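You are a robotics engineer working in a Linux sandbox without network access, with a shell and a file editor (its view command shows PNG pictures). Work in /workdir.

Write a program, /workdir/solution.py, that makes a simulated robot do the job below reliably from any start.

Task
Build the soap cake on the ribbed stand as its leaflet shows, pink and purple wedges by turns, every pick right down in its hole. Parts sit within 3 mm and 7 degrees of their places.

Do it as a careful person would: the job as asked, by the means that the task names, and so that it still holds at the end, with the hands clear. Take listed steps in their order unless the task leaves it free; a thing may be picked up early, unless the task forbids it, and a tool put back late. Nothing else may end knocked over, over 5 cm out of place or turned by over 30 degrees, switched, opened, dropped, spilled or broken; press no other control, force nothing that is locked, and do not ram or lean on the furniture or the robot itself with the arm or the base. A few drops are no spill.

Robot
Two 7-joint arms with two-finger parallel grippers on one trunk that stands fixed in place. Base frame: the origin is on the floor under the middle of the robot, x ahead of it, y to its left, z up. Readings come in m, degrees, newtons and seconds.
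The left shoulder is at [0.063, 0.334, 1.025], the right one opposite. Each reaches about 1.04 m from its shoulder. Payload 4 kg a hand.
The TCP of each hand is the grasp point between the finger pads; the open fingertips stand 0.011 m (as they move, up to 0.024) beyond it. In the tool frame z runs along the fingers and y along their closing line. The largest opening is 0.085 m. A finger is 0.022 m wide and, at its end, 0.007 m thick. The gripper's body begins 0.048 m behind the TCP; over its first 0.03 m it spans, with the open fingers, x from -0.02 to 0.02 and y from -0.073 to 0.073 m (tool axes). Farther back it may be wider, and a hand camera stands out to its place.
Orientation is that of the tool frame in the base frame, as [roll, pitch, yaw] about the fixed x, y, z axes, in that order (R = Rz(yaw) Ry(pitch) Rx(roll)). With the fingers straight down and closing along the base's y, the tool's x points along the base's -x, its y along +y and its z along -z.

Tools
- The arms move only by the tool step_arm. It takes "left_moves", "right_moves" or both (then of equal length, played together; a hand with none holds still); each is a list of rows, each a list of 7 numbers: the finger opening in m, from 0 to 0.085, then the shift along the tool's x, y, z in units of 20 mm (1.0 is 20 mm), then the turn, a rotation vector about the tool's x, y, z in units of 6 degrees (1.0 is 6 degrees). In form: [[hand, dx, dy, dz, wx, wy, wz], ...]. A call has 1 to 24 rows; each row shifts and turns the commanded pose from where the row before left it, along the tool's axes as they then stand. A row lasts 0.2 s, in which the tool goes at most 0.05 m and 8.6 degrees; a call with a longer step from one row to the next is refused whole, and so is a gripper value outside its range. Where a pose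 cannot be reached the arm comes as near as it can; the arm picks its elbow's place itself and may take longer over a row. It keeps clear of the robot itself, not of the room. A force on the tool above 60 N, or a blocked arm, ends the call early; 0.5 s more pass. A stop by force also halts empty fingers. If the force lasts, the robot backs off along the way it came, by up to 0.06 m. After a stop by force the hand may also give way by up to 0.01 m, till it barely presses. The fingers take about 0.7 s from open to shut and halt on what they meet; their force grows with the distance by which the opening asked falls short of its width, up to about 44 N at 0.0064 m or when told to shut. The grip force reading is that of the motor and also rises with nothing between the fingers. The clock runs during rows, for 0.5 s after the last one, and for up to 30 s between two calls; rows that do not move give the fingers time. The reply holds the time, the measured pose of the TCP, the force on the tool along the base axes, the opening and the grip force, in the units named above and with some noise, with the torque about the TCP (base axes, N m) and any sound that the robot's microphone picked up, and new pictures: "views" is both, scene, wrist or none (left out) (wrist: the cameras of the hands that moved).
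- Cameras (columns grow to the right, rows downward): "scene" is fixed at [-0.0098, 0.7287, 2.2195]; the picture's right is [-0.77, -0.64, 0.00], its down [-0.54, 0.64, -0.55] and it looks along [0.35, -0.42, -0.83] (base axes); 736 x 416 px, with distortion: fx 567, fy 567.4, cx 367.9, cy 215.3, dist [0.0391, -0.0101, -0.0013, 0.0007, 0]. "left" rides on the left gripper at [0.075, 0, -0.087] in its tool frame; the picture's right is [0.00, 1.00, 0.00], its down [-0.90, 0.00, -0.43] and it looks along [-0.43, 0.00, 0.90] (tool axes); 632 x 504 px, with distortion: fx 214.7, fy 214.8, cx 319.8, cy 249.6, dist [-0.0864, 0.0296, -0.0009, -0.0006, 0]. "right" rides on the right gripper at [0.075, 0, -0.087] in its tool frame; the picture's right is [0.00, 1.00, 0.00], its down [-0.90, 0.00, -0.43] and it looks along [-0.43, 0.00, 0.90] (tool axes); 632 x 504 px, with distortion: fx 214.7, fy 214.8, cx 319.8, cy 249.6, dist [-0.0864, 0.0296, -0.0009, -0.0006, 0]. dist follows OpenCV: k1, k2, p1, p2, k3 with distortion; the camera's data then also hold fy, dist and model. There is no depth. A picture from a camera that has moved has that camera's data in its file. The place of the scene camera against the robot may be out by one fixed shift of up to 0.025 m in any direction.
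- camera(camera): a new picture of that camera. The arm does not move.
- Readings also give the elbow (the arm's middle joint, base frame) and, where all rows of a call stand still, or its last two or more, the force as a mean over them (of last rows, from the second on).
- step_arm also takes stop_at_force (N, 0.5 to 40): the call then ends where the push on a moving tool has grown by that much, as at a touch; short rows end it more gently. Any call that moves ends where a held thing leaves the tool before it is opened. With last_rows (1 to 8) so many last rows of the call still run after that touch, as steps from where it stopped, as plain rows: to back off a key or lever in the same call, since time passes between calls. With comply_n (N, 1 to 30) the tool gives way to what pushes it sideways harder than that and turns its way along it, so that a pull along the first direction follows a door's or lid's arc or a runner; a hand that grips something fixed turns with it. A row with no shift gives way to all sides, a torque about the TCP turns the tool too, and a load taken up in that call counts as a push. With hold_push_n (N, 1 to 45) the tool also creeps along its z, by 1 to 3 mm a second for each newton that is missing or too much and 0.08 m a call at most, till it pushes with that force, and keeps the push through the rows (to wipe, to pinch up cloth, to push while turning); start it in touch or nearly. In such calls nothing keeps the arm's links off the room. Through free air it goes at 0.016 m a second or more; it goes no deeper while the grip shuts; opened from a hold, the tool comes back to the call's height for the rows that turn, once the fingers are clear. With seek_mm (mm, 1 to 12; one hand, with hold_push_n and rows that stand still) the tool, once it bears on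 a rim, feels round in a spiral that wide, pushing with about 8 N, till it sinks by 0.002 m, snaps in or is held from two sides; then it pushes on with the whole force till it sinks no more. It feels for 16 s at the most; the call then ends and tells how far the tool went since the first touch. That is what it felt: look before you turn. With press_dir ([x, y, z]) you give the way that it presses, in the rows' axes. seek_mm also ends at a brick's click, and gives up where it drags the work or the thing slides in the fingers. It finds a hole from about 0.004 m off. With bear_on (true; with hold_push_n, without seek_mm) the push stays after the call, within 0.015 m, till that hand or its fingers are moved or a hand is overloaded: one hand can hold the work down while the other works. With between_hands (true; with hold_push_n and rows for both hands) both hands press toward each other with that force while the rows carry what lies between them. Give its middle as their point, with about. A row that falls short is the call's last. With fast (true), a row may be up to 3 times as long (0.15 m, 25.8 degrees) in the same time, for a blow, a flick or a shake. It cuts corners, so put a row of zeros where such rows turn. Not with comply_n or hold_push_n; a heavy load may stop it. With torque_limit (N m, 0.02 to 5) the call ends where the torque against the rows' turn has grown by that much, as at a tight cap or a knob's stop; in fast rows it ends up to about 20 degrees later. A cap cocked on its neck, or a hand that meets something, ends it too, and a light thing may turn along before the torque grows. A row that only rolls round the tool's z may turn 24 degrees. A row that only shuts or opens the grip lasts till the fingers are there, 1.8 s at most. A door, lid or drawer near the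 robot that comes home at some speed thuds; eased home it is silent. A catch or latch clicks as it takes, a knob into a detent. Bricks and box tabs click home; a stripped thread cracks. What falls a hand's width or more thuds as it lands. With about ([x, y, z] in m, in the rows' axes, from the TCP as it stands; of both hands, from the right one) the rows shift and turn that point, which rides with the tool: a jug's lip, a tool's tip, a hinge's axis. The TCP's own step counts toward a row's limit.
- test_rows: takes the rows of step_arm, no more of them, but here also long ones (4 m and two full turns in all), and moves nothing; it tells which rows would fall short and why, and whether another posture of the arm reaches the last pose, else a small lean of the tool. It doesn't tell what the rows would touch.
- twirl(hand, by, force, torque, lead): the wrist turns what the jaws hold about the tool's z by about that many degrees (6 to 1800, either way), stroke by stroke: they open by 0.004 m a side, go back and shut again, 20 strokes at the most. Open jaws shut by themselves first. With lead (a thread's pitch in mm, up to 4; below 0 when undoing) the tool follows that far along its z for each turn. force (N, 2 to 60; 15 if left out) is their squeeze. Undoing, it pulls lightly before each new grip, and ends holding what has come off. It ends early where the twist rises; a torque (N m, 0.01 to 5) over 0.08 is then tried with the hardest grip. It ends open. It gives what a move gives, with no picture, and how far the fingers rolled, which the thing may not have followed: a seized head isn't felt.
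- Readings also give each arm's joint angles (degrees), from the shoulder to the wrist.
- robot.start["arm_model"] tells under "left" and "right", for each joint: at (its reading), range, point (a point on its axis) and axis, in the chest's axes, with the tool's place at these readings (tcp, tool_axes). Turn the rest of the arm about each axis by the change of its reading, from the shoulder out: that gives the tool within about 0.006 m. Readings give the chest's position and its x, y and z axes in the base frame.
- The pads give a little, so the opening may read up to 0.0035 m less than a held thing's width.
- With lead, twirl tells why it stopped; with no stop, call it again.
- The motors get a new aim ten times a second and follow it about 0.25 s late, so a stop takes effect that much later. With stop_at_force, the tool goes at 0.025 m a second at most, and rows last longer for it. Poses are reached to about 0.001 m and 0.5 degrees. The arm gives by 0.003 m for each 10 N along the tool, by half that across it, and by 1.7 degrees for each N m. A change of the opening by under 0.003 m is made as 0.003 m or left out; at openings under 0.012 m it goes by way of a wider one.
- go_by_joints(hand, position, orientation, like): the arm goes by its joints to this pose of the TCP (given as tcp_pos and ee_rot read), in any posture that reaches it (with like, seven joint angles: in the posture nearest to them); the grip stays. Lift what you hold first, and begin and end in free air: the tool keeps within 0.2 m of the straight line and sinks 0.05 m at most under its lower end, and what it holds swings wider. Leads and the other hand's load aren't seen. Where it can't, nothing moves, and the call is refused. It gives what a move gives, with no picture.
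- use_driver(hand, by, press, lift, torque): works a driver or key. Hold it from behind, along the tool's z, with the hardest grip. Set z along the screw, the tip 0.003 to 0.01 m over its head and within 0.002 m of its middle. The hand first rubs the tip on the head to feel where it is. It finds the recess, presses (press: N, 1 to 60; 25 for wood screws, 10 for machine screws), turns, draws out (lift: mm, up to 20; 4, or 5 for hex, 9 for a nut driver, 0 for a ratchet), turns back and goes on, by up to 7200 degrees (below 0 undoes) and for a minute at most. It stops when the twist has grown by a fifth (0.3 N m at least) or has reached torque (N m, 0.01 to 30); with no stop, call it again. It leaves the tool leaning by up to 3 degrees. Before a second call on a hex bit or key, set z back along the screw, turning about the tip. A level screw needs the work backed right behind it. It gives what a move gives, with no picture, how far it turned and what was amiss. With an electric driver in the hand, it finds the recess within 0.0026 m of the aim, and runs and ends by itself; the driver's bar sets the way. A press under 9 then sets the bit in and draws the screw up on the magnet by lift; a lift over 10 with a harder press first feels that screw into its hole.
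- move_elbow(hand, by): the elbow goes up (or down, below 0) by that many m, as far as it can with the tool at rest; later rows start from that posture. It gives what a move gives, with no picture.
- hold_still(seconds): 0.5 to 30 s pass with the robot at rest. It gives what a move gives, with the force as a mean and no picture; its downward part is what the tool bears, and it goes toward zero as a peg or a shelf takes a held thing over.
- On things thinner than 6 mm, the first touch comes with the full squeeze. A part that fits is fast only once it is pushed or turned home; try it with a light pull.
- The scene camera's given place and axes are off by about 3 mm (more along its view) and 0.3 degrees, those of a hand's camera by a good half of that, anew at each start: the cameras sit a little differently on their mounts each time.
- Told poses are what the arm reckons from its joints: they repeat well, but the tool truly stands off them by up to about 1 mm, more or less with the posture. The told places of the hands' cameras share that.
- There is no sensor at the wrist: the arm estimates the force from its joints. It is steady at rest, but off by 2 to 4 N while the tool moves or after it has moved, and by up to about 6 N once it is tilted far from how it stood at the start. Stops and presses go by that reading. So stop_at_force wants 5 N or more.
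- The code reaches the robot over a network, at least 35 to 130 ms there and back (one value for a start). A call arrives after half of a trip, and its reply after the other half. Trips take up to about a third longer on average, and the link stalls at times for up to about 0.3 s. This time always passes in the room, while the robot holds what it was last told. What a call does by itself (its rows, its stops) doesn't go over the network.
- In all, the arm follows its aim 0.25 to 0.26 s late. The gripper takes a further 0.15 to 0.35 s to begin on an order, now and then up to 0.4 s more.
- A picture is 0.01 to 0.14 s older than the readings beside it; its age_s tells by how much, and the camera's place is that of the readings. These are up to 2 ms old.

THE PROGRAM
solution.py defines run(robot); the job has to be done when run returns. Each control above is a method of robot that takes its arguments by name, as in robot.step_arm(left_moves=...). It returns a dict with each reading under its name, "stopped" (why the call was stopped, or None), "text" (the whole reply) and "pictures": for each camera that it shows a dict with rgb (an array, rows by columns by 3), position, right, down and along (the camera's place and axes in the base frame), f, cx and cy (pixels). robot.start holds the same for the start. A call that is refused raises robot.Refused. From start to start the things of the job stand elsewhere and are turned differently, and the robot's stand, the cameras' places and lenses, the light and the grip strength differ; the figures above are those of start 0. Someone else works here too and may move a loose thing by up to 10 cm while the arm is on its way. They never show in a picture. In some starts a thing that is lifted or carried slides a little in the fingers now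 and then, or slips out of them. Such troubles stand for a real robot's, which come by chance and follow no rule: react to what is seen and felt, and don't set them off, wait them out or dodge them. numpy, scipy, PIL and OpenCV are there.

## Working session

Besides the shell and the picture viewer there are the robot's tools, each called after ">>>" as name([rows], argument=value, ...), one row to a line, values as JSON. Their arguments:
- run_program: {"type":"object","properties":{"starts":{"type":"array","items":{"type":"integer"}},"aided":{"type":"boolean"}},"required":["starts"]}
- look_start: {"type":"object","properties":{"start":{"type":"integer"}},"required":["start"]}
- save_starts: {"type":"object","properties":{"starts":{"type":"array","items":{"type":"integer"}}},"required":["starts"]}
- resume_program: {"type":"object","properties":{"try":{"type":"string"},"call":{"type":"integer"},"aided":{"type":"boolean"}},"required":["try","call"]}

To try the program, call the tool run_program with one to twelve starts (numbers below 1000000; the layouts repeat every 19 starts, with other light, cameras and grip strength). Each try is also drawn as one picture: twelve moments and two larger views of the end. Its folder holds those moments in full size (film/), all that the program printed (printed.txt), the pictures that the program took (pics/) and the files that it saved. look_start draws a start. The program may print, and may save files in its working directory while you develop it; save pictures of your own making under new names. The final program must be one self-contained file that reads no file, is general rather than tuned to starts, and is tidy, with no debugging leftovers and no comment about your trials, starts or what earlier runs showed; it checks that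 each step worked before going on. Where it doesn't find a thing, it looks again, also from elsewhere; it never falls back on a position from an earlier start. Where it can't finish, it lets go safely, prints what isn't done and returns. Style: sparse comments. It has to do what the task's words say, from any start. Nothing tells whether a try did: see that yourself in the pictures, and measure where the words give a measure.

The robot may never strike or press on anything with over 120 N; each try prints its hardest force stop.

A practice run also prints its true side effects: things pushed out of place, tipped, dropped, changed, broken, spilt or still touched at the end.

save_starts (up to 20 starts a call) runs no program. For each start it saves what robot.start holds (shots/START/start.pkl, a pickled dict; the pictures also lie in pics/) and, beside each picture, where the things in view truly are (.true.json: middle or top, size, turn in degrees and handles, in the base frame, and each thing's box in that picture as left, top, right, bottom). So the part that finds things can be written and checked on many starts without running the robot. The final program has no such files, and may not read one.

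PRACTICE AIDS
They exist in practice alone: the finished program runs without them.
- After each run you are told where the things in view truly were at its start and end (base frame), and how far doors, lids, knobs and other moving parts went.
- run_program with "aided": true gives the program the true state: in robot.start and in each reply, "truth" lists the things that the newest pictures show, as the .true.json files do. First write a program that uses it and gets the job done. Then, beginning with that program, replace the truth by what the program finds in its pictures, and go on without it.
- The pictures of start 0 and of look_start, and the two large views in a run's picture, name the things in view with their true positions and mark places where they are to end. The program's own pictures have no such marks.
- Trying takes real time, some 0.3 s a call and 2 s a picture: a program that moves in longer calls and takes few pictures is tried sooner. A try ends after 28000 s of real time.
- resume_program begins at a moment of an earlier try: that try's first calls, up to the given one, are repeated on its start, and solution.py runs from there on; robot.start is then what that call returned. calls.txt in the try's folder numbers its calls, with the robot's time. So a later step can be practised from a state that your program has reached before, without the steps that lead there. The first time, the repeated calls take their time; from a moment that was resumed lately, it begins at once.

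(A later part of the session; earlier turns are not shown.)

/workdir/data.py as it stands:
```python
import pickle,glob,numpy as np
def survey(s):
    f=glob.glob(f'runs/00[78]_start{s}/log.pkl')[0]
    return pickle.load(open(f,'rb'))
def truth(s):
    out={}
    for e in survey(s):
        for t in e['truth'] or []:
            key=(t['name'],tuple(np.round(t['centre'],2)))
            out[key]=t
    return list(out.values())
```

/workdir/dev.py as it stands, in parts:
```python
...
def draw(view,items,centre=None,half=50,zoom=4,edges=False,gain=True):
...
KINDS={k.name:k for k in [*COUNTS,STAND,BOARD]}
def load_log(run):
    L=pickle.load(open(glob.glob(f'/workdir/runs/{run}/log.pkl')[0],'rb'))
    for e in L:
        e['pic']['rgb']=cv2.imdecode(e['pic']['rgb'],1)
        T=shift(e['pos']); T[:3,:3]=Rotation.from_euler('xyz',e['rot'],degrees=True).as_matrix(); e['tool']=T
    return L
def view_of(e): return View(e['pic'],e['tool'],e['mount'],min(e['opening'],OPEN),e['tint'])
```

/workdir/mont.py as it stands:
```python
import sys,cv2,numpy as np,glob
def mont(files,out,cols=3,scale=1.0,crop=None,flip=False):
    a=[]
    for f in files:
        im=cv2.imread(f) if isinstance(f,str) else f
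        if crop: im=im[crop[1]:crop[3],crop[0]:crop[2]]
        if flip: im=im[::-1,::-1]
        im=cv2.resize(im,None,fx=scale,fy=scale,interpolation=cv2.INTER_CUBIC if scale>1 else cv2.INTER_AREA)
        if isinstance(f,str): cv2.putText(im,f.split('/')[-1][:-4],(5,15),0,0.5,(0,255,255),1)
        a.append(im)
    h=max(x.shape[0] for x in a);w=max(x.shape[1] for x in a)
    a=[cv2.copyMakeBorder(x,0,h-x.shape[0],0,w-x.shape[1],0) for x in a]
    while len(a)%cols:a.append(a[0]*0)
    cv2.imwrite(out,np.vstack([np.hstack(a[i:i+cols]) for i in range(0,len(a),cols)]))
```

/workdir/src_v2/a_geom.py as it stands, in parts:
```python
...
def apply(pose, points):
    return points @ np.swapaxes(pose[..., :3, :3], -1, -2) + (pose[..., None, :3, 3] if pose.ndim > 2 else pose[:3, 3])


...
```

```bash
cd /workdir && cat src/d_find.py src/e_plan.py
```

```text
# ---------------------------------------------------------------- finding things

def steepest(views, point, count):
    views = [view for view in views if view.shows(point[None])[0] and angle(view.eye - point, Z) < 58]
    return sorted(views, key=lambda view: angle(view.eye - point, Z))[:count]


def around(things, point, reach=0.09):
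    return bodies_of([thing for thing in things if np.linalg.norm(thing.middle - point) < reach + thing.kind.body.radius])


def lowest(kind, pose):
    return apply(pose, kind.points)[..., 2].min(-1)


def filling(views, kind, pose, blockers):
    """How much of the body shows its own colour."""
    corners = kind.body.points[::max(1, len(kind.body.points) // 20)] - kind.body.centre
    points = apply(pose, kind.body.centre + np.r_[0.8 * corners, 0.45 * corners])
    shares = [view.sample(view.share(kind.colour), view.project(points))[view.shows(points) & ~hidden(view.eye, points, blockers)]
              for view in views]
    shares = np.concatenate(shares)
    return shares.sum() / max(len(shares), 10)


def match(views, kind, pose, leeway, blockers, **options):
    """Fits the kind to the pictures. The score asks for a hole or a stem where one must show."""
    pose, found = fit(views, kind.marks, pose, leeway, blockers, **options)
    score = found[0] * ramp(filling(views, kind, pose, blockers), 0.15, 0.55)
    if kind.hole:
        score *= 0.7 + 0.4 * found[-1] if pose[2, 2] > 0.5 else 0.8
    if kind.stem and pose[2, 2] < 0.5:
        score *= 0.75 + 0.6 * found[1]
    return Thing(kind, pose, score)


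def resting_turns(kind):
    """The ways a loose thing can lie, each with the number of headings worth trying."""
    if not kind.spins:
        return [(turn(axis, tilt), 16) for axis, tilt in ((X, 0), (X, 180), (X, 112.5), (X, -112.5), (Y, 90), (Y, -90))]
    tilts = [(180, 1), (0, 1), (90, 8)]
    if kind.stem:
        tilts.insert(2, (np.degrees(np.arctan2(STEM_LENGTH, kind.width / 2 - 2.3 * MM)), 8))
    if kind.stem and not kind.hole:
        tilts += [(160, 4), (125, 6)]
    return [(turn(Y, tilt), count) for tilt, count in tilts]


def grounds(centre, things):
    """The heights of what could bear a thing at this place."""
    tops, by_bench = [], True
    for thing in things:
        corners = apply(thing.pose, thing.kind.body.points).astype(np.float32)
        inside = cv2.pointPolygonTest(cv2.convexHull(corners[:, :2].copy()), (float(centre[0]), float(centre[1])), True)
        by_bench &= inside < 8 * MM
        if inside > 0:
            tops.append(corners[:, 2].max() - 4 * MM * (thing.kind is STAND))
    return sorted(tops)[-1:] + [BENCH] * by_bench


def identify(views, kind, centre, things):
    """The best way to explain a patch of colour as a thing of this kind at rest."""
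    views, blockers = steepest(views, centre * (1, 1, 0) + (BENCH + 0.03) * Z, 5), around(things, centre)
    best, turns = None, resting_turns(kind)
    for rest, count in turns + turns[:3] if len(views) > 1 else ():
        upright = rest[2, 2] > 0.999
        heights = [ground - lowest(kind, rest) for ground in grounds(centre, things)]
        if upright and kind.stem:
            heights += [ground for ground in grounds(centre, things) if ground > BENCH]
        tries = []
        for height in heights:
            for heading in np.arange(count) * 360 / count:
                pose = shift(height * Z) @ turn(Z, heading) @ rest
                pose = shift((centre - apply(pose, kind.body.centre)) * (1, 1, 0)) @ pose
                tries.append(match(views, kind, pose, (8, 8, 0.1, 0.1, 0.1, 12), blockers, reaches=(10, 7, 4, 3)))
        sway = 0.1 if upright else 0.5
        tries = [match(views, kind, each.pose, (5, 5, 0.25, sway, sway, 10), blockers, reaches=(6, 4, 3, 2, 2))
                 for each in sorted(tries, key=lambda each: -each.score)[:2]]
        thing = max(tries, key=lambda each: each.score)
        if best is None or thing.score > best.score:
            best = thing
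            centre = best.middle if best.score > 0.3 else centre
        if best.score < 0.04 or (upright and thing is best and best.score > (0.85 if kind.stem else 0.6)):
            break
    return best


class Survey:
    """Pictures of the bench from above, which vote on the colour of each place."""

    STEP = 3 * MM
    GRID = lattice(np.arange(0.40, 1.02, STEP), np.arange(-0.68, 0.68, STEP), [0])[:, :, 0]

    def __init__(self, views):
        self.views = views

    def vote(self, colour, height):
        points, total, weights = self.GRID + height * Z, 0, 0
        for view in self.views:
            pixels = view.project(points)
            weight = view.sample(view.free, pixels) * ramp(unit(view.eye - points)[..., 2], 0.5, 1) ** 3
            total = total + weight * np.sqrt(view.sample(cv2.blur(view.share(colour), (3, 3)), pixels))
            weights = weights + weight
        return (total / np.maximum(weights, 0.3)) ** 2

    def spots(self, kind):
        """Places where a patch of the kind's colour and size stands out: on the bench first, then higher up."""
        size = kind.width / self.STEP
        for height in BENCH + max(kind.height - 8 * MM, 0.02) + np.array([0, 0.035, 0.07]):
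            vote = self.vote(kind.colour, height) ** 1.5
            vote -= ndimage.grey_opening(ndimage.grey_closing(vote, 3), int(1.4 * size))
            merit = ndimage.gaussian_filter(vote, size / 4) - 0.8 * ndimage.gaussian_filter(vote, size * 0.6)
            peaks = (merit == ndimage.maximum_filter(merit, int(size * 0.8))) & (merit > 0.03)
            yield from (self.GRID[peaks] + height * Z)[np.argsort(-merit[peaks])][:COUNTS[kind] + 7]

    def find(self, kind, count, known):
        found = []
        for centre in self.spots(kind):
            others = known + [thing for thing in found if thing.score > 0.5]
            parts = [thing for thing in others if thing.kind is not BOARD]
            if any(solid.distance(apply(inverse(pose), centre[None]), 1.0)[0] < 4 * MM for solid, pose in around(parts, centre)):
                continue
            thing = identify(self.views, kind, centre, others)
            if thing and thing.score > 0.3 and all(np.linalg.norm(thing.middle - other.middle) > 0.02 for other in parts):
                found.append(thing)
                found.sort(key=lambda each: -each.score)
                found = [each for index, each in enumerate(found)
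                         if all(np.linalg.norm(each.middle - other.middle) > 0.02 for other in found[:index])]
            if sum(thing.score > 0.5 for thing in found) >= count:
                break
        return found[:count]

    def stand(self, blockers=()):
        height = BENCH + STAND_HEIGHT
        cells = np.arange(-32, 33) * self.STEP
        ring = (abs(np.linalg.norm(lattice(cells, cells), axis=-1) - 85 * MM) < 4 * MM) * 1.0
        merit = cv2.filter2D(self.vote('blue', height), -1, ring, borderType=cv2.BORDER_CONSTANT)
        centre = self.GRID.reshape(-1, 3)[merit.argmax()] + height * Z
        views = steepest(self.views, centre, 4)
        pose, _ = fit(views, STAND.marks[:2], shift(centre), (8, 8, 5, 0.01, 0.01, 0.01), blockers, (8, 6, 4, 3))
        tries = [fit(views, STAND.marks, pose @ turn(Z, heading), (2, 2, 2, 0.01, 0.01, 5), blockers, (5, 3, 2, 2))
                 for heading in np.arange(-18, 19, 9)]
        pose, found = max(tries, key=lambda each: each[1].mean())
        return Thing(STAND, shift((height - pose[2, 3]) * Z) @ pose, found[0])

    def boards(self):
        patches, count = ndimage.label(ndimage.binary_opening(self.vote('wood', BENCH + BOARD.height) > 0.35, iterations=2))
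        found = []
        for label in range(1, count + 1):
            (x, y), sides, heading = cv2.minAreaRect(self.GRID[patches == label][:, :2].astype(np.float32))
            if 0.09 < min(sides) < 0.18 and 0.16 < max(sides) < 0.26:
                tries = [match(steepest(self.views, np.array([x, y, BENCH]), 4), BOARD, shift([x, y, BENCH]) @ turn(Z, guess),
                               (10, 10, 0.1, 0.01, 0.01, 5), [], reaches=(20, 14, 10, 6, 4, 3, 2))
                         for guess in heading + 90 * (sides[0] > sides[1]) + np.array([0, -8, 8])]
                found.append(max(tries, key=lambda board: board.score))
        return [board for board in found if board.score > 0.3]

    def clutter(self, known):
        """Whatever else stands on the bench, as blocks that are taller the wider they are. At the back it is a leaning card."""
        points = self.GRID + BENCH * Z
        bare, looks = np.zeros((2,) + points.shape[:2])
        for view in self.views:
            pixels = view.project(points)
            weight = view.sample(view.without(bodies_of(known), 7).free, pixels) * (unit(view.eye - points)[..., 2] > 0.6)
            bare += weight * view.sample(cv2.blur(view.share('bench'), (3, 3)), pixels)
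            looks += weight
        flat = ndimage.binary_dilation(ndimage.binary_opening(self.vote('card', BENCH) > 0.5, iterations=7), iterations=12)
        taken = ndimage.binary_opening((looks > 0.5) & (bare < 0.3 * looks) & ~flat, iterations=2)
        patches, count = ndimage.label(taken)
        blocks = []
        for label in range(1, count + 1):
            foot = cv2.convexHull(points[patches == label][:, :2].astype(np.float32))
            foot = cv2.approxPolyDP(foot, 2 * MM, True)[:, 0].astype(float)
            if len(foot) < 3:
                continue
            card = foot[:, 0].max() > 1.0 and np.ptp(foot[:, 1]) > 0.08
            height = 0.2 if card else np.clip(0.7 * self.STEP * np.sqrt(np.sum(patches == label)), 0.03, 0.11)
            top = np.c_[foot + (0.11 * card, 0), np.full(len(foot), height)]
            blocks.append(Thing(Kind('card' if card else 'clutter', None, Solid(np.r_[np.c_[foot, np.zeros(len(foot))], top])), shift(BENCH * Z)))
        return blocks


# ---------------------------------------------------------------- reach, room and grasps

UPPER_ARM, FOREARM, WRIST_TO_TCP = 0.4208, 0.3143, 0.3095
FULL_STRETCH = 0.722
DOWN = turn(X, 180)
NEVER = 100.0
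STAND_OFF = shift(-0.07 * Z)
TUMBLES = (turn(Z, np.arange(0, 360, 20)[:, None, None]) @ turn(Y, np.arange(10, 180, 20)[:, None])
           @ turn(Z, np.arange(0, 360, 20))).reshape(-1, 4, 4)


class Mishap(Exception):
    """A step went wrong. A fresh look at the bench decides what comes next."""


class Reach:
    """The joints of an arm with its elbow up."""

    def __init__(self, shoulder):
        self.shoulder, self.side = shoulder, np.sign(shoulder[1])

    def wrist(self, poses):
        return origin(poses) - WRIST_TO_TCP * poses[..., :3, 2] - self.shoulder

    def joints(self, poses):
        wrist = self.wrist(poses)
        span = np.linalg.norm(wrist, axis=-1)
        elbow = np.arccos(np.clip((span ** 2 - UPPER_ARM ** 2 - FOREARM ** 2) / (2 * UPPER_ARM * FOREARM), -1, 1))
        lift = np.arccos(wrist[..., 2] / span) - np.arctan2(FOREARM * np.sin(elbow), UPPER_ARM + FOREARM * np.cos(elbow))
        forearm = turn(Z, bearing(wrist)) @ turn(Y, np.degrees(lift + elbow))
        hand = np.swapaxes(forearm, -1, -2) @ poses @ turn(Z, 180)
        return np.stack([-self.side * bearing(wrist), np.degrees(lift), 0 * span, np.degrees(elbow),
                         self.side * bearing(hand[..., :3, 2]), angle(hand[..., :3, 2], Z),
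                         self.side * bearing(hand[..., 2, :3] * (-1, 1, 1))], -1)

    def strain(self, poses):
        """Zero for an easy pose, NEVER or more for one out of range."""
        span, joints = np.linalg.norm(self.wrist(poses), axis=-1), abs(self.joints(poses))
        limits = [(span, 0.685, FULL_STRETCH), (-span, -0.38, -0.3), (joints[..., 0], 70, 100), (joints[..., 4], 65, 100),
                  (-joints[..., 5], -32, -14), (joints[..., 5], 100, 113), (joints[..., 6], 125, 162)]
        shares = np.maximum([(value - easy) / (last - easy) for value, easy, last in limits], 0)
        return np.sum(shares ** 2 + NEVER * (shares > 1), 0)

    def eased(self, poses):
        """The poses, leaned about the TCP as far as the arm needs to get there."""
        for _ in range(6):
            wrist = self.wrist(poses)
            excess = np.maximum(np.linalg.norm(wrist, axis=-1) - (FULL_STRETCH - 4 * MM), 0)
            poses = turned(poses, turn(unit(np.cross(poses[..., :3, 2], wrist)), np.degrees(excess / WRIST_TO_TCP)), origin(poses))
        return poses


def gaps(poses, points, things, limit):
    """For each pose, the distance of the points from the bench and from each of the things near them."""
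    world = apply(poses.reshape(-1, 4, 4), points)
    result = [np.minimum(world[..., 2].min(1) - BENCH, limit)]
    for solid, pose in bodies_of(things):
        corners = apply(pose, solid.points)
        low, high = corners.min(0) - limit, corners.max(0) + limit
        rows, columns = np.nonzero(world[..., 2] < high[2])
        near = world[rows, columns]
        keep = np.all((near[:, :2] > low[:2]) & (near[:, :2] < high[:2]), 1)
        if keep.any():
            result.append(np.full(len(world), limit))
            np.minimum.at(result[-1], rows[keep], solid.distance(apply(inverse(pose), near[keep]), limit))
    return np.reshape(result, (-1,) + poses.shape[:-2])


def nearby(things, point, reach):
    return [thing for thing in things if np.linalg.norm((thing.middle - point)[:2]) < reach + thing.kind.body.radius]


def crowding(poses, points, things):
    gap = gaps(poses, points, things, 6 * MM)
    return np.sum(ramp(gap, 6 * MM, 0) ** 3 * 3 + np.maximum(-gap, 0) / MM * 8, 0)


@lru_cache(maxsize=None)
def grasps(kind, flipped=False):
    """Tool poses in the thing's frame, by way of holding and by spin about its axis, and how poor each way is."""
    if kind.stem:
        top, depths = (18 * MM, [(2, 0), (6, 0.5)]) if kind.hole else (10 * MM, [(-3, 0), (1.5, 0.5)] if flipped else [(2, 0)])
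    else:
        top, depths = kind.height, [(57, 0.8), (51, 0.4), (44, 0)] if kind.spins else [(15, 0), (25, 0.4)]
    ways = [(pitch, 0) for pitch in np.arange(-60, 61, 7.5)] + [(pitch, 9) for pitch in (-25, -12, 12, 25) if kind.stem]
    poses, costs = [], []
    for depth, cost in depths:
        for pitch, off_centre in ways:
            side = 1 if pitch >= 0 else -1
            corner = np.array([side * (11 * (1 - abs(pitch) / 45) + off_centre), 0, depth]) * MM
            pose = shift(corner) @ turn(Y, pitch) @ DOWN @ shift([-side * 11 * MM, 0, -tip_reach(kind.width)])
            poses.append(shift(top * Z) @ turn(Y, 180) @ pose if flipped else pose)
            costs.append(cost + (pitch / 35) ** 2 + off_centre / 3)
    spins = turn(Z, np.arange(0, 360, 10) if kind.spins else [90, -90])
    poses = shift(kind.body.centre * (1, 1, 0)) @ spins @ np.array(poses)[:, None]
    if not kind.spins:
        return poses.reshape(-1, 1, 4, 4), np.repeat(costs, 2)
    return poses, np.array(costs)


def wide_for(kind):
    return round(kind.width + 9 * MM, 3)


@lru_cache(maxsize=None)
def working_points(kind):
    """The room that the hand takes while it opens and shuts on this kind."""
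    return np.r_[hand_points(wide_for(kind)), hand_points(kind.width)[hand_points(kind.width)[:, 2] > tip_reach(kind.width) - 6 * MM]]


def pose_costs(reaches, poses, kind, things, within=0.16):
    """For each arm, how poor each of the tool poses is."""
    costs = np.array([reach.strain(poses) for reach in reaches]) + NEVER * (poses[..., 2, 2] > -0.4)
    open_to_some = costs.min(0) < NEVER
    if open_to_some.any():
        costs[:, open_to_some] += crowding(poses[open_to_some], working_points(kind), nearby(things, origin(poses).mean((0, 1)), within))
    return costs


def best_poses(reaches, poses, kind, things, extra=0):
    """For each arm and way of holding: the least cost, and the tool pose that has it."""
    costs = pose_costs(reaches, poses, kind, things) + extra
    return costs.min(-1), poses[np.arange(len(poses)), costs.argmin(-1)]


def taking(reaches, thing, things, flipped=False):
    poses, costs = grasps(thing.kind, flipped)
    return best_poses(reaches, thing.pose @ poses, thing.kind, [other for other in things if other is not thing], costs[:, None])


def putting(reaches, kind, seat, holds, things):
    """As best_poses, for the holds at the seat. A wedge that is out of reach may come down leaning on its inner edge."""
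    if kind.spins:
        return best_poses(reaches, seat @ holds, kind, things)
    leans = np.array([0, 2, 4, 6])
    tipped = turned(np.eye(4), turn(Y, -leans), np.array([-27 * MM, 0, 0]))
    return best_poses(reaches, seat @ tipped @ holds, kind, things, 0.7 * leans)


@lru_cache(maxsize=None)
def hands_apart(kind, flipped, given, taken):
    """The spins at which the second way of holding keeps clear of a hand that has the first, unspun."""
    poses = inverse(grasps(kind, flipped)[0][given, 0]) @ grasps(kind)[0][taken]
    points = apply(poses, working_points(kind))
    solids = hand_solids(kind.width) + hand_solids(wide_for(kind))
    return np.min([solid.distance(points, 5 * MM).min(1) for solid in solids], 0) > 3.5 * MM


def meeting(reaches, holds, things):
    """Where a thing can be held by both hands at once, low over the bench: the cost and the thing's pose."""
    places = lattice([0.6], np.arange(-0.2, 0.21, 0.1), [0.93]).reshape(-1, 1, 3)
    poses = (shift(places) @ TUMBLES).reshape(-1, 4, 4)
    costs = 0
    for reach, hold in zip(reaches, holds):
        tools = poses @ hold
        costs = costs + reach.strain(tools) + reach.strain(tools @ STAND_OFF) + NEVER * (tools[:, 2, 2] > 0.15)
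        costs += 2 * (1 + reach.side * tools[:, 1, 2]) ** 2
    best = np.argsort(costs)[:40]
    poses, costs = poses[best], costs[best]
    for hold in holds:
        costs += NEVER * (gaps(poses @ hold, hand_points(OPEN), things, 0.04).min(0) < 0.035)
    return costs.min(), poses[costs.argmin()]


def passing(reaches, thing, seat, things):
    """The best way for one hand to take the thing and the other to seat it: cost, first hand, its grasp, both poses as they meet."""
    kind, holds = thing.kind, grasps(thing.kind)[0]
    puts = putting(reaches, kind, seat, holds, things)[0] + grasps(kind)[1]
    options = []
    for flipped in (False, True):
        takes, tools = taking(reaches, thing, things, flipped)
        costs = takes[:, :, None] + puts[::-1, None]
        options += [(costs[tuple(index)], flipped, *index, tools[tuple(index[:2])]) for index in np.argwhere(costs < NEVER / 2)]
    plans = []
    for cost, flipped, giver, given, taken, tool in sorted(options, key=lambda option: option[0])[:150]:
        for spin in np.flatnonzero(hands_apart(kind, flipped, given, taken))[::2]:
            pair = grasps(kind, flipped)[0][given, 0], holds[taken, spin]
            strain, pose = meeting([reaches[giver], reaches[1 - giver]], pair, things)
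            plans.append((cost + strain, giver, tool, pose @ np.array(pair)))
        if len(plans) > 30:
            break
    return min(plans, key=lambda plan: plan[0], default=(NEVER,))


def free_places(kind, things):
    """Poses at rest on open patches of the bench, by patch and by attitude."""
    spots = lattice(np.arange(0.56, 0.86, 0.015), np.arange(-0.36, 0.37, 0.015), [BENCH + 0.012]).reshape(-1, 3)
    room = np.min([solid.distance(apply(inverse(pose), spots), 0.065) for solid, pose in bodies_of(things)], 0)
    merit, patches = room - 0.03 * np.linalg.norm(spots[:, :2] - (0.62, 0), axis=1), []
    while len(patches) < 10 and np.any(room > kind.body.radius):
        patches.append(spots[np.where(room > kind.body.radius, merit, -1).argmax()])
        room[np.linalg.norm(spots - patches[-1], axis=1) < 0.06] = 0
    if not patches:
        raise Mishap('there is no free place on the bench')
    attitudes = (turn(Z, np.arange(0, 360, 15)) @ turn(X, [[0], [180]])).reshape(-1, 4, 4)
    return shift(np.array(patches)[:, None] * (1, 1, 0) + (BENCH - lowest(kind, attitudes))[:, None] * Z) @ attitudes
```

```bash
cd /workdir && cat src/f_arm.py src/z_debug.py; cat ends.py; cat lg.sh; cat mk.sh; cat ed.py; ls runs
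```

```text
# ---------------------------------------------------------------- moving an arm

ROOM = 18 * MM
SAG = 22 * MM
TOUCH = 8.0
SEARCH = [(0, 0), (1, 0), (-1, 0), (0, 1), (0, -1), (2, 0), (-2, 0), (1, 1), (-1, -1), (1, -1), (-1, 1), (3, 0), (-3, 0)]


def facing(position, tilt, heading=0.0):
    return shift(position) @ turn(Z, heading) @ turn(Y, -tilt) @ DOWN


def raised(pose, height):
    return shift(height * Z) @ pose


def apart(first, second):
    """The distance between two poses and the angle between them."""
    step = inverse(first) @ second
    return np.linalg.norm(origin(step), axis=-1), np.linalg.norm(rotation_vector(step), axis=-1)


def line(start, goal, stride=0.035, long_way=False):
    """Poses from start to goal, a row apart, with the lean and the heading changing evenly."""
    ends = np.array([start, goal])
    leans = swing(-Z, ends[:, :3, 2])
    lean, heading = rotation_vector(leans), bearing((inverse(leans) @ ends)[:, :3, 0])
    spin = wrap(heading[1] - heading[0])
    spin -= long_way * np.copysign(360, spin)
    sweep = np.hypot(np.linalg.norm(lean[1] - lean[0]), spin)
    count = int(max(apart(start, goal)[0] / stride, sweep / (200 * stride))) + 1
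    shares = np.arange(1, count + 1) / count
    return (shift(origin(start) + np.outer(shares, origin(goal) - origin(start)))
            @ turn(lean[0] + np.outer(shares, lean[1] - lean[0])) @ turn(Z, heading[0] + shares * spin) @ DOWN)


class Arm:
    def __init__(self, robot, name):
        self.robot, self.name = robot, name
        self.side = 1 if name == 'left' else -1
        self.reach = Reach(np.array(robot.start['chest position']) + (0.06, 0.33 * self.side, 0))
        self.rest = facing((0.5, 0.48 * self.side, 0.98), 15)
        self.picture, self.mount, self.tint = robot.start['pictures'][name], MOUNT, None
        self.jaws, self.load, self.skin = OPEN, None, None
        self.read(robot.start)

    def read(self, reply):
        self.tool = shift(reply[self.name + '_tcp_pos'])
        self.tool[:3, :3] = Rotation.from_euler('xyz', reply[self.name + '_ee_rot'], degrees=True).as_matrix()
        self.opening = min(reply[self.name + '_gripper_width'], OPEN)
        self.force = np.array(reply[self.name + '_force'])

    def call(self, control, **arguments):
        try:
            reply = control(**arguments)
        except self.robot.Refused as refusal:
            raise Mishap(f'the {self.name} arm refused a move: {refusal}') from None
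        self.read(reply)
        if self.load and self.opening < self.load.kind.width / 2:
            name, self.load = self.load.kind.name, None
            raise Mishap(f'the {name} slipped out of the {self.name} hand')
        return reply

    def follow(self, poses, **options):
        """Runs through the poses, a row each. Only a stop that was asked for is no mishap."""
        for first in range(0, len(poses), 24):
            chain = np.array([self.tool, *poses[first:first + 24]])
            steps = inverse(chain[:-1]) @ chain[1:]
            rows = np.c_[np.full(len(steps), self.jaws), origin(steps) / 0.02, rotation_vector(steps) / 6].round(5)
            reply = self.call(self.robot.step_arm, **{self.name + '_moves': rows.tolist()}, **options)
            if reply['stopped'] and not options:
                raise Mishap(f'the {self.name} arm was stopped: {reply["stopped"]}')
            if reply['stopped']:
                break
        return reply

    def slide(self, goal, stride=0.02):
        self.follow([*line(self.tool, goal, stride), goal])

    def feel(self, goal, stride):
        """Goes on till something is touched."""
        self.follow([*line(self.tool, goal, stride), goal], stop_at_force=TOUCH)

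    def settle(self, goal):
        for _ in range(4):
            miss = origin(self.tool) - origin(goal)
            if np.linalg.norm(miss * (1, 1, 0.3)) < 0.45 * MM and apart(self.tool, goal)[1] < 0.5:
                break
            self.slide(goal)

    def grip(self, opening):
        self.jaws = opening
        self.follow([self.tool])

    def close_on(self, kind, hold):
        self.grip(0.0)
        if not -6 * MM < self.opening - kind.width < 3 * MM:
            self.grip(wide_for(kind))
            raise Mishap(f'the fingers did not get hold of the {kind.name}')
        self.load, self.skin = Thing(kind, hold), None

    def insert(self, goal):
        """Lowers the load into its place. Where it lands on a rim, it is lifted and tried a little to the side."""
        kind = self.load.kind
        pitch, slack = (2.5 * MM, 8 * MM) if kind.stem else (1.3 * MM, 2 * MM)
        sides = unit(np.array([np.cross(goal[:3, 1], Z), goal[:3, 1]]))
        landings = []
        for aim in shift(pitch * np.array(SEARCH) @ sides) @ goal:
            mouth = raised(aim, kind.depth + 4 * MM)
            if landings:
                mouth = raised(aim, max(landings[-1][0], kind.depth) + 3 * MM)
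                self.slide(raised(self.tool, mouth[2, 3] - self.tool[2, 3]))
            self.feel(mouth, 4 * MM)
            if self.is_at(mouth):
                self.settle(mouth)
                self.feel(raised(aim, -6 * MM), 1.5 * MM)
            landings.append((self.tool[2, 3] - goal[2, 3], aim))
            if landings[-1][0] < slack or landings[-1][0] < np.median([short for short, _ in landings]) - 0.6 * kind.depth:
                break
        else:
            raise Mishap(f'the {kind.name} does not go into its place')
        for _ in range(4 * kind.stem):
            before = self.tool[2, 3]
            self.slide(raised(self.tool, -3 * MM), 1.5 * MM)
            if before - self.tool[2, 3] < 1.5 * MM:
                break

    def go_by_joints(self, goal):
        self.call(self.robot.go_by_joints, hand=self.name, position=origin(goal).tolist(), like=self.reach.joints(goal).tolist(),
                  orientation=Rotation.from_matrix(goal[:3, :3]).as_euler('xyz', degrees=True).tolist())

    @property
    def points(self):
        """The hand and what it holds, in the tool frame."""
        if self.load:
            return np.r_[hand_points(self.load.kind.width), apply(self.load.pose, self.load.kind.points)]
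        return np.r_[hand_points(round(self.opening, 3)), hand_points(self.jaws)]

    @property
    def shape(self):
        """The hand as things that stand in the other hand's way."""
        return [Thing(Kind('hand', None, solid), self.tool) for solid in hand_solids(round(self.opening, 3))]

    def room(self, poses, things):
        """The least gap at each pose, allowing for a load that slides down in the fingers."""
        room = gaps(poses, self.points, things, ROOM).min(0)
        if self.load:
            room = np.minimum(room, gaps(raised(poses @ self.load.pose, -SAG), self.load.kind.points, things, ROOM).min(0))
        return room

    def travel(self, goal, things):
        """Goes up, across and down. A long way leads over all loose things, wherever they may have been moved."""
        ends = np.array([self.tool, goal])
        hang = np.max(origin(ends)[:, 2:] - apply(ends, self.points)[..., 2])
        floor = BENCH + (CORE.height + 8 * MM + hang) * (np.linalg.norm(np.diff(origin(ends)[:, :2], axis=0)) > 0.03)
        long_way = min((False, True), key=lambda way: np.sum(1 + self.reach.strain(self.reach.eased(line(*ends, long_way=way)))))
        routes = []
        for height in max(ends[:, 2, 3].min(), floor) + np.arange(0, 0.2, 0.015):
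            start, end = (raised(pose, max(height - pose[2, 3], 0)) for pose in ends)
            routes.append((self.room(self.reach.eased(line(start, end, 0.015, long_way)), things).min(), start, end))
            if routes[-1][0] > 0.8 * ROOM:
                break
        _, start, end = max(routes, key=lambda route: route[0])
        legs = [line(self.tool, start), line(start, end, long_way=long_way), line(end, goal)]
        self.follow(self.reach.eased(np.concatenate([[*leg, leg[-1]] for leg in legs])))
        goal = self.reach.eased(goal)
        if not self.is_at(goal):
            self.feel(goal, 5 * MM)
        if not self.is_at(goal):
            raise Mishap(f'the {self.name} arm did not get where it was sent')

    def is_at(self, goal):
        distance, degrees = apart(self.tool, goal)
        return distance < 3 * MM and degrees < 2

    def way_out(self, pose):
        """The direction nearest to up along which the fingers slide off what is between them."""
        return unit(Z - pose[:3, 1] * pose[2, 1] - 0.01 * pose[:3, 2])

    def let_go(self, kind):
        self.load = None
        self.grip(wide_for(kind))
        self.slide(self.reach.eased(shift(self.way_out(self.tool) * 0.04) @ self.tool), 0.01)

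    def park(self, things):
        if not self.is_at(self.rest):
            self.travel(self.rest, things)
            self.go_by_joints(self.rest)

    def view(self):
        return View(self.picture, self.tool, self.mount, self.opening, self.tint)

    def look(self):
        self.picture = self.follow([self.tool], views='wrist')['pictures'][self.name]
        view = self.view()
        if self.load:
            self.track_load(view)
        return self.past_load(view)

    def track_load(self, view):
        """Notes where the load has slid to since the first picture of this hold."""
        kind = self.load.kind
        self.skin = self.skin or Skin(view, kind, view.tool @ self.load.pose)
        hold, merit = self.skin.track(view, self.load.pose)
        if merit < 0.4:
            raise Mishap(f'the {kind.name} has shifted in the {self.name} hand')
        self.load = Thing(kind, hold)

    def past_load(self, view):
        """The view with what the hand holds blanked out."""
        return view.without([(solid, view.tool @ pose) for solid, pose in self.load.bodies], 9) if self.load else view

    def vantages(self, goal, points, blockers, things):
        """The two tool poses above the goal, turned like it, from which the points are best made out."""
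        across = np.arange(-0.12, 0.121, 0.03)
        offsets = lattice(across, across, np.arange(0.04, 0.17, 0.03)).reshape(-1, 3)
        poses = self.reach.eased(shift(offsets) @ goal)
        centre = points.mean(0)
        rays = origin(poses @ self.mount) - centre
        fine = (self.reach.strain(poses) < NEVER) & (angle(rays, Z) < 52) & (np.linalg.norm(rays, axis=1) > 0.09)
        fine[fine] = self.room(poses[fine], nearby(things, centre, 0.3)) > 0.9 * ROOM
        if fine.sum() < 2:
            raise Mishap(f'the {self.name} hand has no room to look from')
        poses, rays, offsets = poses[fine], rays[fine], offsets[fine]
        camera = self.past_load(self.view()).moved(inverse(self.tool))
        seen = np.array([np.mean(camera.moved(pose).shows(points) & ~hidden(centre + ray, points, blockers, -0.5 * MM))
                         for pose, ray in zip(poses, rays)])
        sharp = (seen / max(seen.max(), 0.01)) ** 2 * (0.15 / np.maximum(np.linalg.norm(rays, axis=1), 0.13)) ** 2
        sharp *= ramp(angle(-rays, (poses @ self.mount)[:, :3, 2]), 60, 30)
        told = sharp[:, None, None] * (np.eye(3) - unit(rays)[:, :, None] * unit(rays)[:, None]) + 0.02 * np.eye(3)
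        effort = (14 if self.load else 7) * np.linalg.norm(offsets, axis=1) + 0.4 * self.reach.strain(poses)
        doubt = np.trace(inverse(told[:, None] + told), axis1=2, axis2=3) + effort[:, None] + effort
        pair = poses[list(np.unravel_index(doubt.argmin(), doubt.shape))]
        return pair[np.argsort(apart(self.tool, pair)[0])]

    def study(self, goal, points, things):
        views = []
        for pose in self.vantages(goal, points, around(things, points.mean(0)), things):
            self.travel(pose, things)
            views.append(self.look())
        return views


# ---- development hooks
import pickle, time, traceback
np.set_printoptions(precision=2, suppress=True, linewidth=200)
LOG, TXT, STATE = [], open('log.txt', 'w'), dict(n=0, truth=None, tag='')
def note(*a):
    print(f"[{STATE['n']}]", *a, file=TXT, flush=True)
_call = Arm.call
def call(self, control, **arguments):
    def wrapped(**kw):
        STATE['n'] += 1
        r = control(**kw)
        if r.get('truth'): STATE['truth'] = r['truth']
        n = self.name
        rows = kw.get(n + '_moves', [])
        opts = {k: v for k, v in kw.items() if k not in (n + '_moves', 'like', 'orientation', 'hand', 'position')}
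        note(f"   {r['time_s']:.0f}s {n[0]} rows {len(rows)} {opts or ''} at {np.array(r[n + '_tcp_pos']) * 1000} w {r[n + '_gripper_width'] * 1000:.1f} F {r[n + '_force']} T {r[n + '_wrist_torque']} q {np.round(r[n + '_joint angles']).astype(int)}",
             ('STOP ' + str(r['stopped'])[:90]) if r['stopped'] else '')
        known = tuple(k for k in r)
        extra = [l for l in r['text'].split('\n') if l.strip() and not l.startswith(('time_s', 'left_', 'right_', 'chest', 'left joints', 'right joints', 'truth'))]
        extra = [l for l in extra if not l.startswith('stopped')]
        if extra and 'views' not in kw: note('      TEXT', ' | '.join(extra)[:400])
        if 'views' in kw:
            pic = dict(r['pictures'][n]); pic['rgb'] = cv2.imencode('.png', np.asarray(pic['rgb']))[1]
            LOG.append(dict(n=STATE['n'], tag=STATE['tag'], name=n, pic=pic, pos=r[n + '_tcp_pos'], rot=r[n + '_ee_rot'], opening=r[n + '_gripper_width'], mount=self.mount, tint=self.tint,
                            load=self.load and (self.load.kind.name, self.load.pose), truth=r.get('truth'),
                            things=[(t.kind.name, t.pose.copy()) for t in STATE['job'].things if t.kind.colour]))
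        return r
    return _call(self, wrapped, **arguments)
Arm.call = call
def versus(kind, pose):
    c = apply(pose, np.array([0, 0, 0.003]) if kind in (CREAM, RED) else kind.body.centre)
    C = [t for t in STATE['truth'] or [] if kind.name.split()[0] in t['name'] and 'soap' in t['name']]
    if not C: return f'at {c * 1000} tilt {angle(pose[:3, 2], Z):.1f}'
    b = min(C, key=lambda t: np.linalg.norm(c - t['centre']))
    return f"at {c * 1000} err {(c - b['centre']) * 1000} tilt {angle(pose[:3, 2], Z):.1f}/{b.get('tilt')}" + ('' if kind.spins else f" dyaw {wrap(bearing(pose[:3, 0]) - b['yaw']):.1f}")
def hook(cls, name, before=None, after=None):
    f = getattr(cls, name)
    def g(self, *a, **k):
        if before: before(self, *a, **k)
        r = f(self, *a, **k)
        if after: after(self, r, *a, **k)
        return r
    setattr(cls, name, g)
def tag(t): STATE['tag'] = t
hook(Job, '__init__', after=lambda s, r, *a: STATE.update(job=s))
hook(Job, 'survey', lambda s, *a, **k: (tag('survey'), note('SURVEY')), lambda s, r, *a, **k: [note(' found', t.kind.name, f'{t.score:.2f}', versus(t.kind, t.pose)) for t in s.built + s.loose])
hook(Job, 'take', lambda s, arm, thing, goal, *a: (tag('take'), note('TAKE', thing.kind.name, arm.name, versus(thing.kind, thing.pose), f'hand tilt {angle(goal[:3, 2], -Z):.0f}')))
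hook(Job, 'put', lambda s, arm, seat: (tag('put'), note('PUT', seat.kind.name, origin(seat.pose) * 1000)))
hook(Job, 'refit', after=lambda s, r, views, thing, *a: note(' refit', thing.kind.name, len(views), f'{r.score:.2f} moved {(r.middle - thing.middle) * 1000}', versus(r.kind, r.pose)))
hook(Job, 'refit_base', after=lambda s, r, views, seat: note(' base', r, f'seat {origin(seat.pose) * 1000} yaw {bearing(seat.pose[:3, 0]):.1f}'))
hook(Seat, 'takes', after=lambda seat, r, pose: note('CHECK', seat.kind.name, origin(inverse(seat.pose) @ pose) * 1000, f'tilt {angle(pose[:3, 2], Z):.1f}', 'ok' if r else 'REJECTED', versus(seat.kind, pose)))
hook(Skin, 'track', after=lambda s, r, *a: STATE.update(merit=r[1]))
hook(Arm, 'feel', after=lambda s, r, goal, *a: note(' feel off', (origin(s.tool) - origin(goal)) * 1000, f'{apart(s.tool, goal)[1]:.2f}'))
def before_track(s, view): STATE['hold'] = s.load.pose
def after_track(s, r, view):
    old = STATE['hold']
    note(' load', f"{STATE['merit']:.2f}", versus(s.load.kind, s.tool @ old), '' if old is s.load.pose else f'SLID {(s.load.middle - apply(old, s.load.kind.body.centre)) * 1000} {rotation_vector(s.load.pose @ inverse(old))} now ' + versus(s.load.kind, s.tool @ s.load.pose))
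hook(Arm, 'track_load', before_track, after_track)
hook(Arm, 'insert', lambda s, goal: STATE.update(n0=STATE['n']), lambda s, r, goal: note('INSERTED calls', STATE['n'] - STATE['n0'], 'off', (origin(s.tool) - origin(goal)) * 1000, 'F', s.force))
hook(Job, 'hand_over', lambda s, *a: (tag('over'), note('HANDOVER')))
hook(Job, 'set_down', lambda s, *a: (tag('down'), note('SETDOWN')))
_init = Mishap.__init__
Mishap.__init__ = lambda s, *a: (note('MISHAP', *a), _init(s, *a))[1]
_run = run
def run(robot):
    try:
        _run(robot)
    except Exception:
        note(traceback.format_exc()); print(traceback.format_exc()[-600:])
    finally:
        pickle.dump(LOG, open('log.pkl', 'wb'))
from dev import *
# ends.py RUN : the finished cakes as the last pictures show them, and true heights
ims=[]
for d in sorted(glob.glob(f'runs/{sys.argv[1]}*'),key=lambda d:int(d.split('start')[1])):
    L=load_log(d[5:]);S=L[-12:];c=origin([p for n,p in S[-1]['things'] if n=='stand'][0])+0.05*Z
    V=[view_of(e) for e in S];V=[v for v in V if v.shows(c+np.array([[.08,0,0],[-.08,0,0],[0,.08,0],[0,-.08,0]])).all()]
    V=sorted(V,key=lambda v:np.linalg.norm(v.eye-c))
    row=[draw(v,[],c,110,1.5) if 0 else cv2.resize(draw(v,[],c,120,2),(320,320),interpolation=cv2.INTER_AREA) for v in (V[0],V[min(2,len(V)-1)])]
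    cv2.putText(row[0],d.split('start')[1],(4,22),0,0.8,(0,0,255),2);ims.append(np.hstack(row))
    last={}
    for e in L[-40:]:
        for t in e['truth'] or []:
            if t['name'].split()[0] in('tall','fluted','big'): last[t['name'][:6]]=(np.round(np.array(t['centre'])*1000).astype(int).tolist(),t.get('tilt'))
    print(d[5:],(c*1000).round(1)[:2],last)
ims+=[0*ims[0]]*(len(ims)%2)
cv2.imwrite('v/ends.png',np.vstack([np.hstack(ims[i:i+2]) for i in range(0,len(ims),2)]))
#!/bin/sh
# lg.sh RUN FROM TO : log lines ; lg.sh RUN : events
if [ -z "$2" ]; then grep -E "TAKE|CHECK|MISHAP|SLID|SURVEY|HANDOVER|SETDOWN|INSERTED|Trace" runs/$1/log.txt | cut -c1-${W:-170}
else awk -v a=$2 -v b=$3 '{n=substr($1,2)+0} n>=a&&n<=b' runs/$1/log.txt | sed -E "s/ T \[[^]]*\]//; s/\{'stop_at_force': 8.0\}/FEEL/; s/\{'views': 'wrist'\}/LOOK/; s/ +/ /g; s/STOP stopped in (row [0-9]+) \([a-z ]*\): /STOP \1 /" | cut -c1-${W:-190}; fi
#!/bin/sh
cd /workdir
if [ "$1" = final ]; then cat src/[a-y]_*.py > solution.py; else cat src/[a-z]_*.py > solution.py; fi
python -m pyflakes solution.py 2>/dev/null; python -c "compile(open('/workdir/solution.py').read(),'s','exec')"; wc -l solution.py
def sub(path,old,new):
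    path='/workdir/src/'+path
    s=open(path).read()
    assert s.count(old)==1,(path,old[:70],s.count(old))
    open(path,'w').write(s.replace(old,new))
def between(path,start,end,new):
    path='/workdir/src/'+path
    s=open(path).read()
    assert s.count(start)==1,(path,start,s.count(start))
    a=s.index(start);b=s.index(end,a) if end else len(s)
    open(path,'w').write(s[:a]+new+s[b:])
002_start1
003_start0
004_start0
005_start0
006_start0
007_start1
007_start10
007_start2
007_start3
007_start4
007_start5
007_start6
007_start7
007_start8
007_start9
008_start0
008_start11
008_start12
008_start13
008_start14
008_start15
008_start16
008_start17
008_start18
009_start2
010_start0
011_start1
011_start11
011_start13
011_start17
011_start2
011_start4
012_start1
012_start13
012_start17
012_start2
012_start3
012_start5
013_start1
013_start11
013_start4
013_start6
013_start7
013_start9
```

```bash
cd /workdir && for d in runs/01[123]_*; do grep -B3 -E "MISHAP the .* has (moved|shifted)" $d/log.txt | grep -E "refit|MISHAP" | cut -c1-170 | sed "s|^|${d#runs/} |"; done; cat t13.py | head -50; cat dev.py
```

```text
012_start1 [352]  refit cream peony 1 0.00 moved [0. 0. 0.] at [637.68  43.13 754.95] err [-0.32 -0.87 -0.05] tilt 179.5/180
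012_start1 [352] MISHAP the cream peony has moved
012_start1 [580]  refit cream peony 1 0.00 moved [ 0.64 -0.05 -0.  ] at [628.8   35.23 754.79] err [ 0.8  -0.77 -0.21] tilt 178.9/180
012_start1 [580] MISHAP the cream peony has moved
012_start2 [479]  refit red peony 1 0.00 moved [0. 0. 0.] at [ 836.51 -212.45  754.94] err [-5.49 47.55  2.94] tilt 0.0/39
012_start2 [479] MISHAP the red peony has moved
013_start11 [192]  refit purple wedge 1 0.00 moved [ 0.11 -0.49 -0.  ] at [ 547.07 -117.28  762.4 ] err [29.07  5.72 -0.6 ] tilt 0.1/0 dyaw -0.0
013_start11 [192] MISHAP the purple wedge has moved
013_start6 [434]  refit red peony 1 0.00 moved [0. 0. 0.] at [ 513.45 -401.81  754.95] err [-46.55 -72.81   2.95] tilt 0.0/39
013_start6 [434] MISHAP the red peony has moved
013_start6 [662]  refit big yellow peony 1 0.64 moved [-2.49  1.92 -0.05] at [ 702.04 -121.    769.06] tilt 0.0
013_start6 [662] MISHAP the big yellow peony has moved
013_start7 [366]  refit cream peony 1 0.12 moved [-0.79 -0.67 -0.01] at [646.81 128.89 752.38] err [-0.19 -0.11 -0.62] tilt 41.6/41
013_start7 [366] MISHAP the cream peony has moved
013_start7 [411] MISHAP the cream peony has shifted in the left hand
from dev import *
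import itertools
from multiprocessing import Pool
def one(d):
    cv2.setNumThreads(1);R=[];L=load_log(d)
    for i in range(1,len(L)-1):
        a,b=L[i],L[i+1]
        if not(L[i-1]['load'] and 'wedge' in L[i-1]['load'][0] and not a['load'] and a['tag']==b['tag']=='put'): continue
        k=KINDS[L[i-1]['load'][0]];T=[Thing(KINDS[n],p) for n,p in b['things']];st=T[0]
        near=origin(L[i-1]['tool'])*(1,1,0)+0.79*Z
        t=min([x for x in T if x.kind is k],key=lambda x:np.linalg.norm(x.middle-near))
        C=[c for e in(a,b) for c in e['truth'] or [] if k.name.split()[0] in c['name'] and np.linalg.norm(c['centre']-t.middle)<0.015]
        if not C: continue
        c=C[0];seats=st.pose@turn(Z,45*np.arange(8))@shift(0.057*X);seat=seats[np.linalg.norm(origin(seats)-t.middle,axis=1).argmin()];seat[2,3]=0.77
        V=[view_of(a),view_of(b)];bl=around([x for x in T if x is not t],t.middle)
        f=match(V,k,seat,(2,2,2,3,3,3),bl);f=match(V,k,f.pose,(2,2,2,3,3,3),bl)
        g=match(V,k,seat,(2,2,2,.05,.05,3),bl)
        h=match(V,k,seat,(2,2,.05,.05,.05,3),bl)
        hole=fit(V,k.marks[1:],f.pose,(2,2,2,.05,.05,.05),[])[0]
        hz=apply(hole,0.045*Z)
        R.append((d,a['n'],c['tilt'],c['centre'][2],angle(f.pose[:3,2],Z),f.score,g.score,h.score,(f.middle[2]-0.7925)/MM,(hz[2]-0.815)/MM,np.linalg.norm((origin(f.pose)-origin(seat))[:2])/MM,rotation_vector(inverse(seat)@f.pose)[:2]))
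    return R
if __name__=='__main__':
    D=[d[5:] for r in sys.argv[1:] for d in sorted(glob.glob(f'runs/{r}*'))]
    with Pool(2) as p: R=sum(p.map(one,D,1),[])
    good=[r for r in R if r[2]<=1 and r[3]<0.7935]
    A=np.array([(r[4],r[5],r[6]/r[5],r[7]/r[5],r[8],r[9],r[10],*r[11]) for r in good]);print(len(good),'tilt score flat/free fixed/free z holez xy rx ry');print(np.percentile(A,[0,5,50,95,100],axis=0).round(2))
    for r in R:
        if not any(r is g for g in good) or r[4]>1.8: print(r[0],r[1],'true',r[2],r[3],'| tilt %.1f score %.2f flat %.2f fixed %.2f z %.1f holez %.1f xy %.1f'%r[4:11],r[11].round(1))
import glob,pickle,time,sys
for f in sorted(glob.glob('/workdir/src/[a-y]_*.py')): exec(compile(open(f).read(),f,'exec'))
from data import survey,truth
from mont import mont
np.set_printoptions(precision=4,suppress=True,linewidth=170)
def tool_of(read,name):
    T=shift(read[name+'_tcp_pos']); T[:3,:3]=Rotation.from_euler('xyz',read[name+'_ee_rot'],degrees=True).as_matrix(); return T
def views_of(s,cal=True):
    out=[]
    L=survey(s)[2:]
    for name in('left','right'):
        E=[e for e in L if e['name']==name]
        V=[View(e['pic'],tool_of(e['read'],name),MOUNT,0.085) for e in E]
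        tint=np.median([v.tint for v in V],0); M=find_mount(V) if cal else MOUNT
        out+=[View(e['pic'],tool_of(e['read'],name),M,0.085,tint) for e in E]
    return out
def draw(view,items,centre=None,half=50,zoom=4,edges=False,gain=True):
    im=view.rgb*(160/np.exp(view.level) if gain else 1)
    im=np.clip(im,0,255).astype(np.uint8)[:,:,::-1]
    if centre is None: o=np.zeros(2); im=cv2.resize(im,None,fx=zoom,fy=zoom,interpolation=cv2.INTER_CUBIC)
    else:
        o=view.project(centre).round()-half
        im=cv2.warpAffine(np.ascontiguousarray(im),np.array([[zoom,0,-(o[0]-.5)*zoom-.5],[0,zoom,-(o[1]-.5)*zoom-.5]]),(2*half*zoom,2*half*zoom),flags=cv2.INTER_CUBIC)
    im=np.ascontiguousarray(im)
    for marks,pose in items:
        for solid,col in marks:
            P,uv,n=view.outline(solid,pose)
            if not len(P): continue
            for p in (uv-o+.5)*zoom-.5: cv2.circle(im,tuple(np.round(p).astype(int).tolist()),1 if zoom>1 else 0,(255,0,0),-1)
            if edges:
                d,q=view.edges(uv,n,col,3)
                for p,qq in zip((uv+n*d[:,None]-o+.5)*zoom-.5,q):
                    if qq>0.2: cv2.circle(im,tuple(np.round(p).astype(int).tolist()),1,(0,int(255*qq),255-int(255*qq)),-1)
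    return im
KINDS={k.name:k for k in [*COUNTS,STAND,BOARD]}
def load_log(run):
    L=pickle.load(open(glob.glob(f'/workdir/runs/{run}/log.pkl')[0],'rb'))
    for e in L:
        e['pic']['rgb']=cv2.imdecode(e['pic']['rgb'],1)
        T=shift(e['pos']); T[:3,:3]=Rotation.from_euler('xyz',e['rot'],degrees=True).as_matrix(); e['tool']=T
    return L
def view_of(e): return View(e['pic'],e['tool'],e['mount'],min(e['opening'],OPEN),e['tint'])
```

```bash
cd /workdir && export OMP_NUM_THREADS=1 OPENBLAS_NUM_THREADS=1 && W=170 ./lg.sh 013_start7 398 420; cat > t14.py <<'E'
from dev import *
L=load_log('013_start7')
E=[e for e in L if 400<=e['n']<=412 and e['load']]
ims=[]
for e in E:
    v=view_of(e);k=KINDS[e['load'][0]];p=e['tool']@e['load'][1]
    ims.append(draw(v,[(k.marks,p)],apply(p,k.body.centre),60,3))
cv2.imwrite('v/a.png',np.hstack(ims))
print([e['n'] for e in E])
E
python t14.py
```

```text
[398] 757s l rows 17 at [675.2 208.3 814.9] w 41.6 F [-0.1, 0.6, -0.8] q [ 7 53 -13 68 19 56 55] 
[399] 758s l rows 1 LOOK at [675.1 208.3 815. ] w 41.6 F [0.0, 0.7, -0.7] q [ 7 53 -13 69 19 56 55] 
[400] 760s l rows 10 at [556.6 119.4 816.4] w 41.6 F [0.1, 1.6, -0.8] q [ 19 44 -12 89 20 47 39] 
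[401] 761s l rows 1 LOOK at [556.6 119.7 816.3] w 41.6 F [0.1, 1.6, -0.7] q [ 19 44 -12 89 20 47 39] 
[401] refit cream peony 2 0.61 moved [-0.25 -0.44 -0. ] at [647.54 129.52 752.45] err [ 0.54 0.52 -0.55] tilt 41.9/41
[402] 764s l rows 9 at [644. 117.8 798.2] w 41.6 F [-0.5, 0.5, -1.1] q [ 17 54 -12 69 20 56 46] 
[403] 765s l rows 1 LOOK at [643.9 117.9 798.6] w 41.6 F [-0.4, 0.6, -1.1] q [ 17 54 -12 69 20 56 46] 
[403] refit cream peony 1 0.90 moved [-0.16 -0.08 0.01] at [647.39 129.44 752.46] err [ 0.39 0.44 -0.54] tilt 41.9/41
[404] 767s l rows 6 FEEL at [646. 119.2 775.9] w 41.6 F [1.1, 1.0, -1.4] q [ 17 56 -12 69 21 54 46] 
[404] feel off [-0.46 0.57 -0.01] 0.34
[405] 768s l rows 1 LOOK at [646. 118.9 776.1] w 41.6 F [1.1, 1.1, -1.3] q [ 18 56 -12 69 21 54 46] 
[405] refit cream peony 4 0.67 moved [-0.06 -0.01 -0.11] at [647.49 129.56 752.39] err [ 0.49 0.56 -0.61] tilt 42.6/41
[406] 769s l rows 2 at [646.4 118.3 775.5] w 41.6 F [1.3, 1.7, -1.0] q [ 18 57 -12 68 21 55 47] 
[407] 770s l rows 1 at [646.5 118.4 775.5] w 32.3 F [1.4, 1.6, -1.0] q [ 18 57 -12 68 21 55 47] 
[408] 771s l rows 1 LOOK at [646.5 118.4 775.5] w 32.3 F [1.4, 1.6, -0.9] q [ 18 57 -12 68 21 55 47] 
[408] load 1.00 at [647.46 129.64 752.48] err [-0.54 0.64 -0.52] tilt 42.6/41 
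[409] 772s l rows 5 at [647. 118.5 796.2] w 32.3 F [-0.2, 1.2, -1.2] q [ 17 55 -12 68 20 57 47] 
[409] PUT cream peony [690.69 -41.95 815. ]
[410] 778s l rows 22 at [653.9 47.1 912.2] w 32.3 F [-0.3, 2.5, -0.9] q [ 55 42 30 89 16 27 -59] 
[411] 778s l rows 1 LOOK at [653.9 47.1 912.4] w 32.3 F [-0.3, 2.4, -0.8] q [ 55 42 30 89 16 28 -59] 
[411] MISHAP the cream peony has shifted in the left hand
[412] 780s l rows 5 at [653.3 46.6 942.1] w 32.3 F [0.2, 3.1, -1.8] q [ 55 39 29 87 16 32 -58] 
[412] SETDOWN
[413] 785s l rows 19 at [811.6 112.6 809.3] w 32.3 F [-1.6, 0.1, -1.5] q [ -9 73 -42 46 9 48 61] 
[414] 789s l rows 22 FEEL at [811.7 112.8 779.4] w 32.3 F [-2.4, 1.4, -1.1] q [ -9 76 -42 48 9 45 62] STOP row 20 the force on the tool changed by as much as was asked; t
[414] feel off [-0.16 1.1 11.86] 0.33
[415] 790s l rows 1 at [811.7 112.7 779.3] w 41.6 F [-2.3, 1.2, -1.6] q [ -9 76 -42 48 9 45 62] 
[416] 792s l rows 5 at [811.2 112.2 819.1] w 41.6 F [-2.6, 2.1, -1.5] q [ -9 72 -42 47 8 48 61] 
[417] 797s l rows 20 at [500.2 480.4 981. ] w 41.3 F [1.0, 0.6, -1.5] q [-37 17 -19 102 0 47 20] 
[418] 798s l rows 0 at [500.4 479.7 979.8] w 41.3 F [-0.7, 1.8, -0.6] q [-23 16 0 103 -8 48 27] 
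[418] SURVEY
[419] 801s l rows 7 at [501.7 469.7 930.8] w 85.1 F [-0.6, 1.7, -0.6] q [-22 19 0 109 -9 38 27] 
[420] 802s l rows 1 LOOK at [501.7 469.7 930.8] w 85.1 F [-0.6, 1.7, -0.5] q [-22 19 0 109 -9 38 27] 
[408, 411]
```

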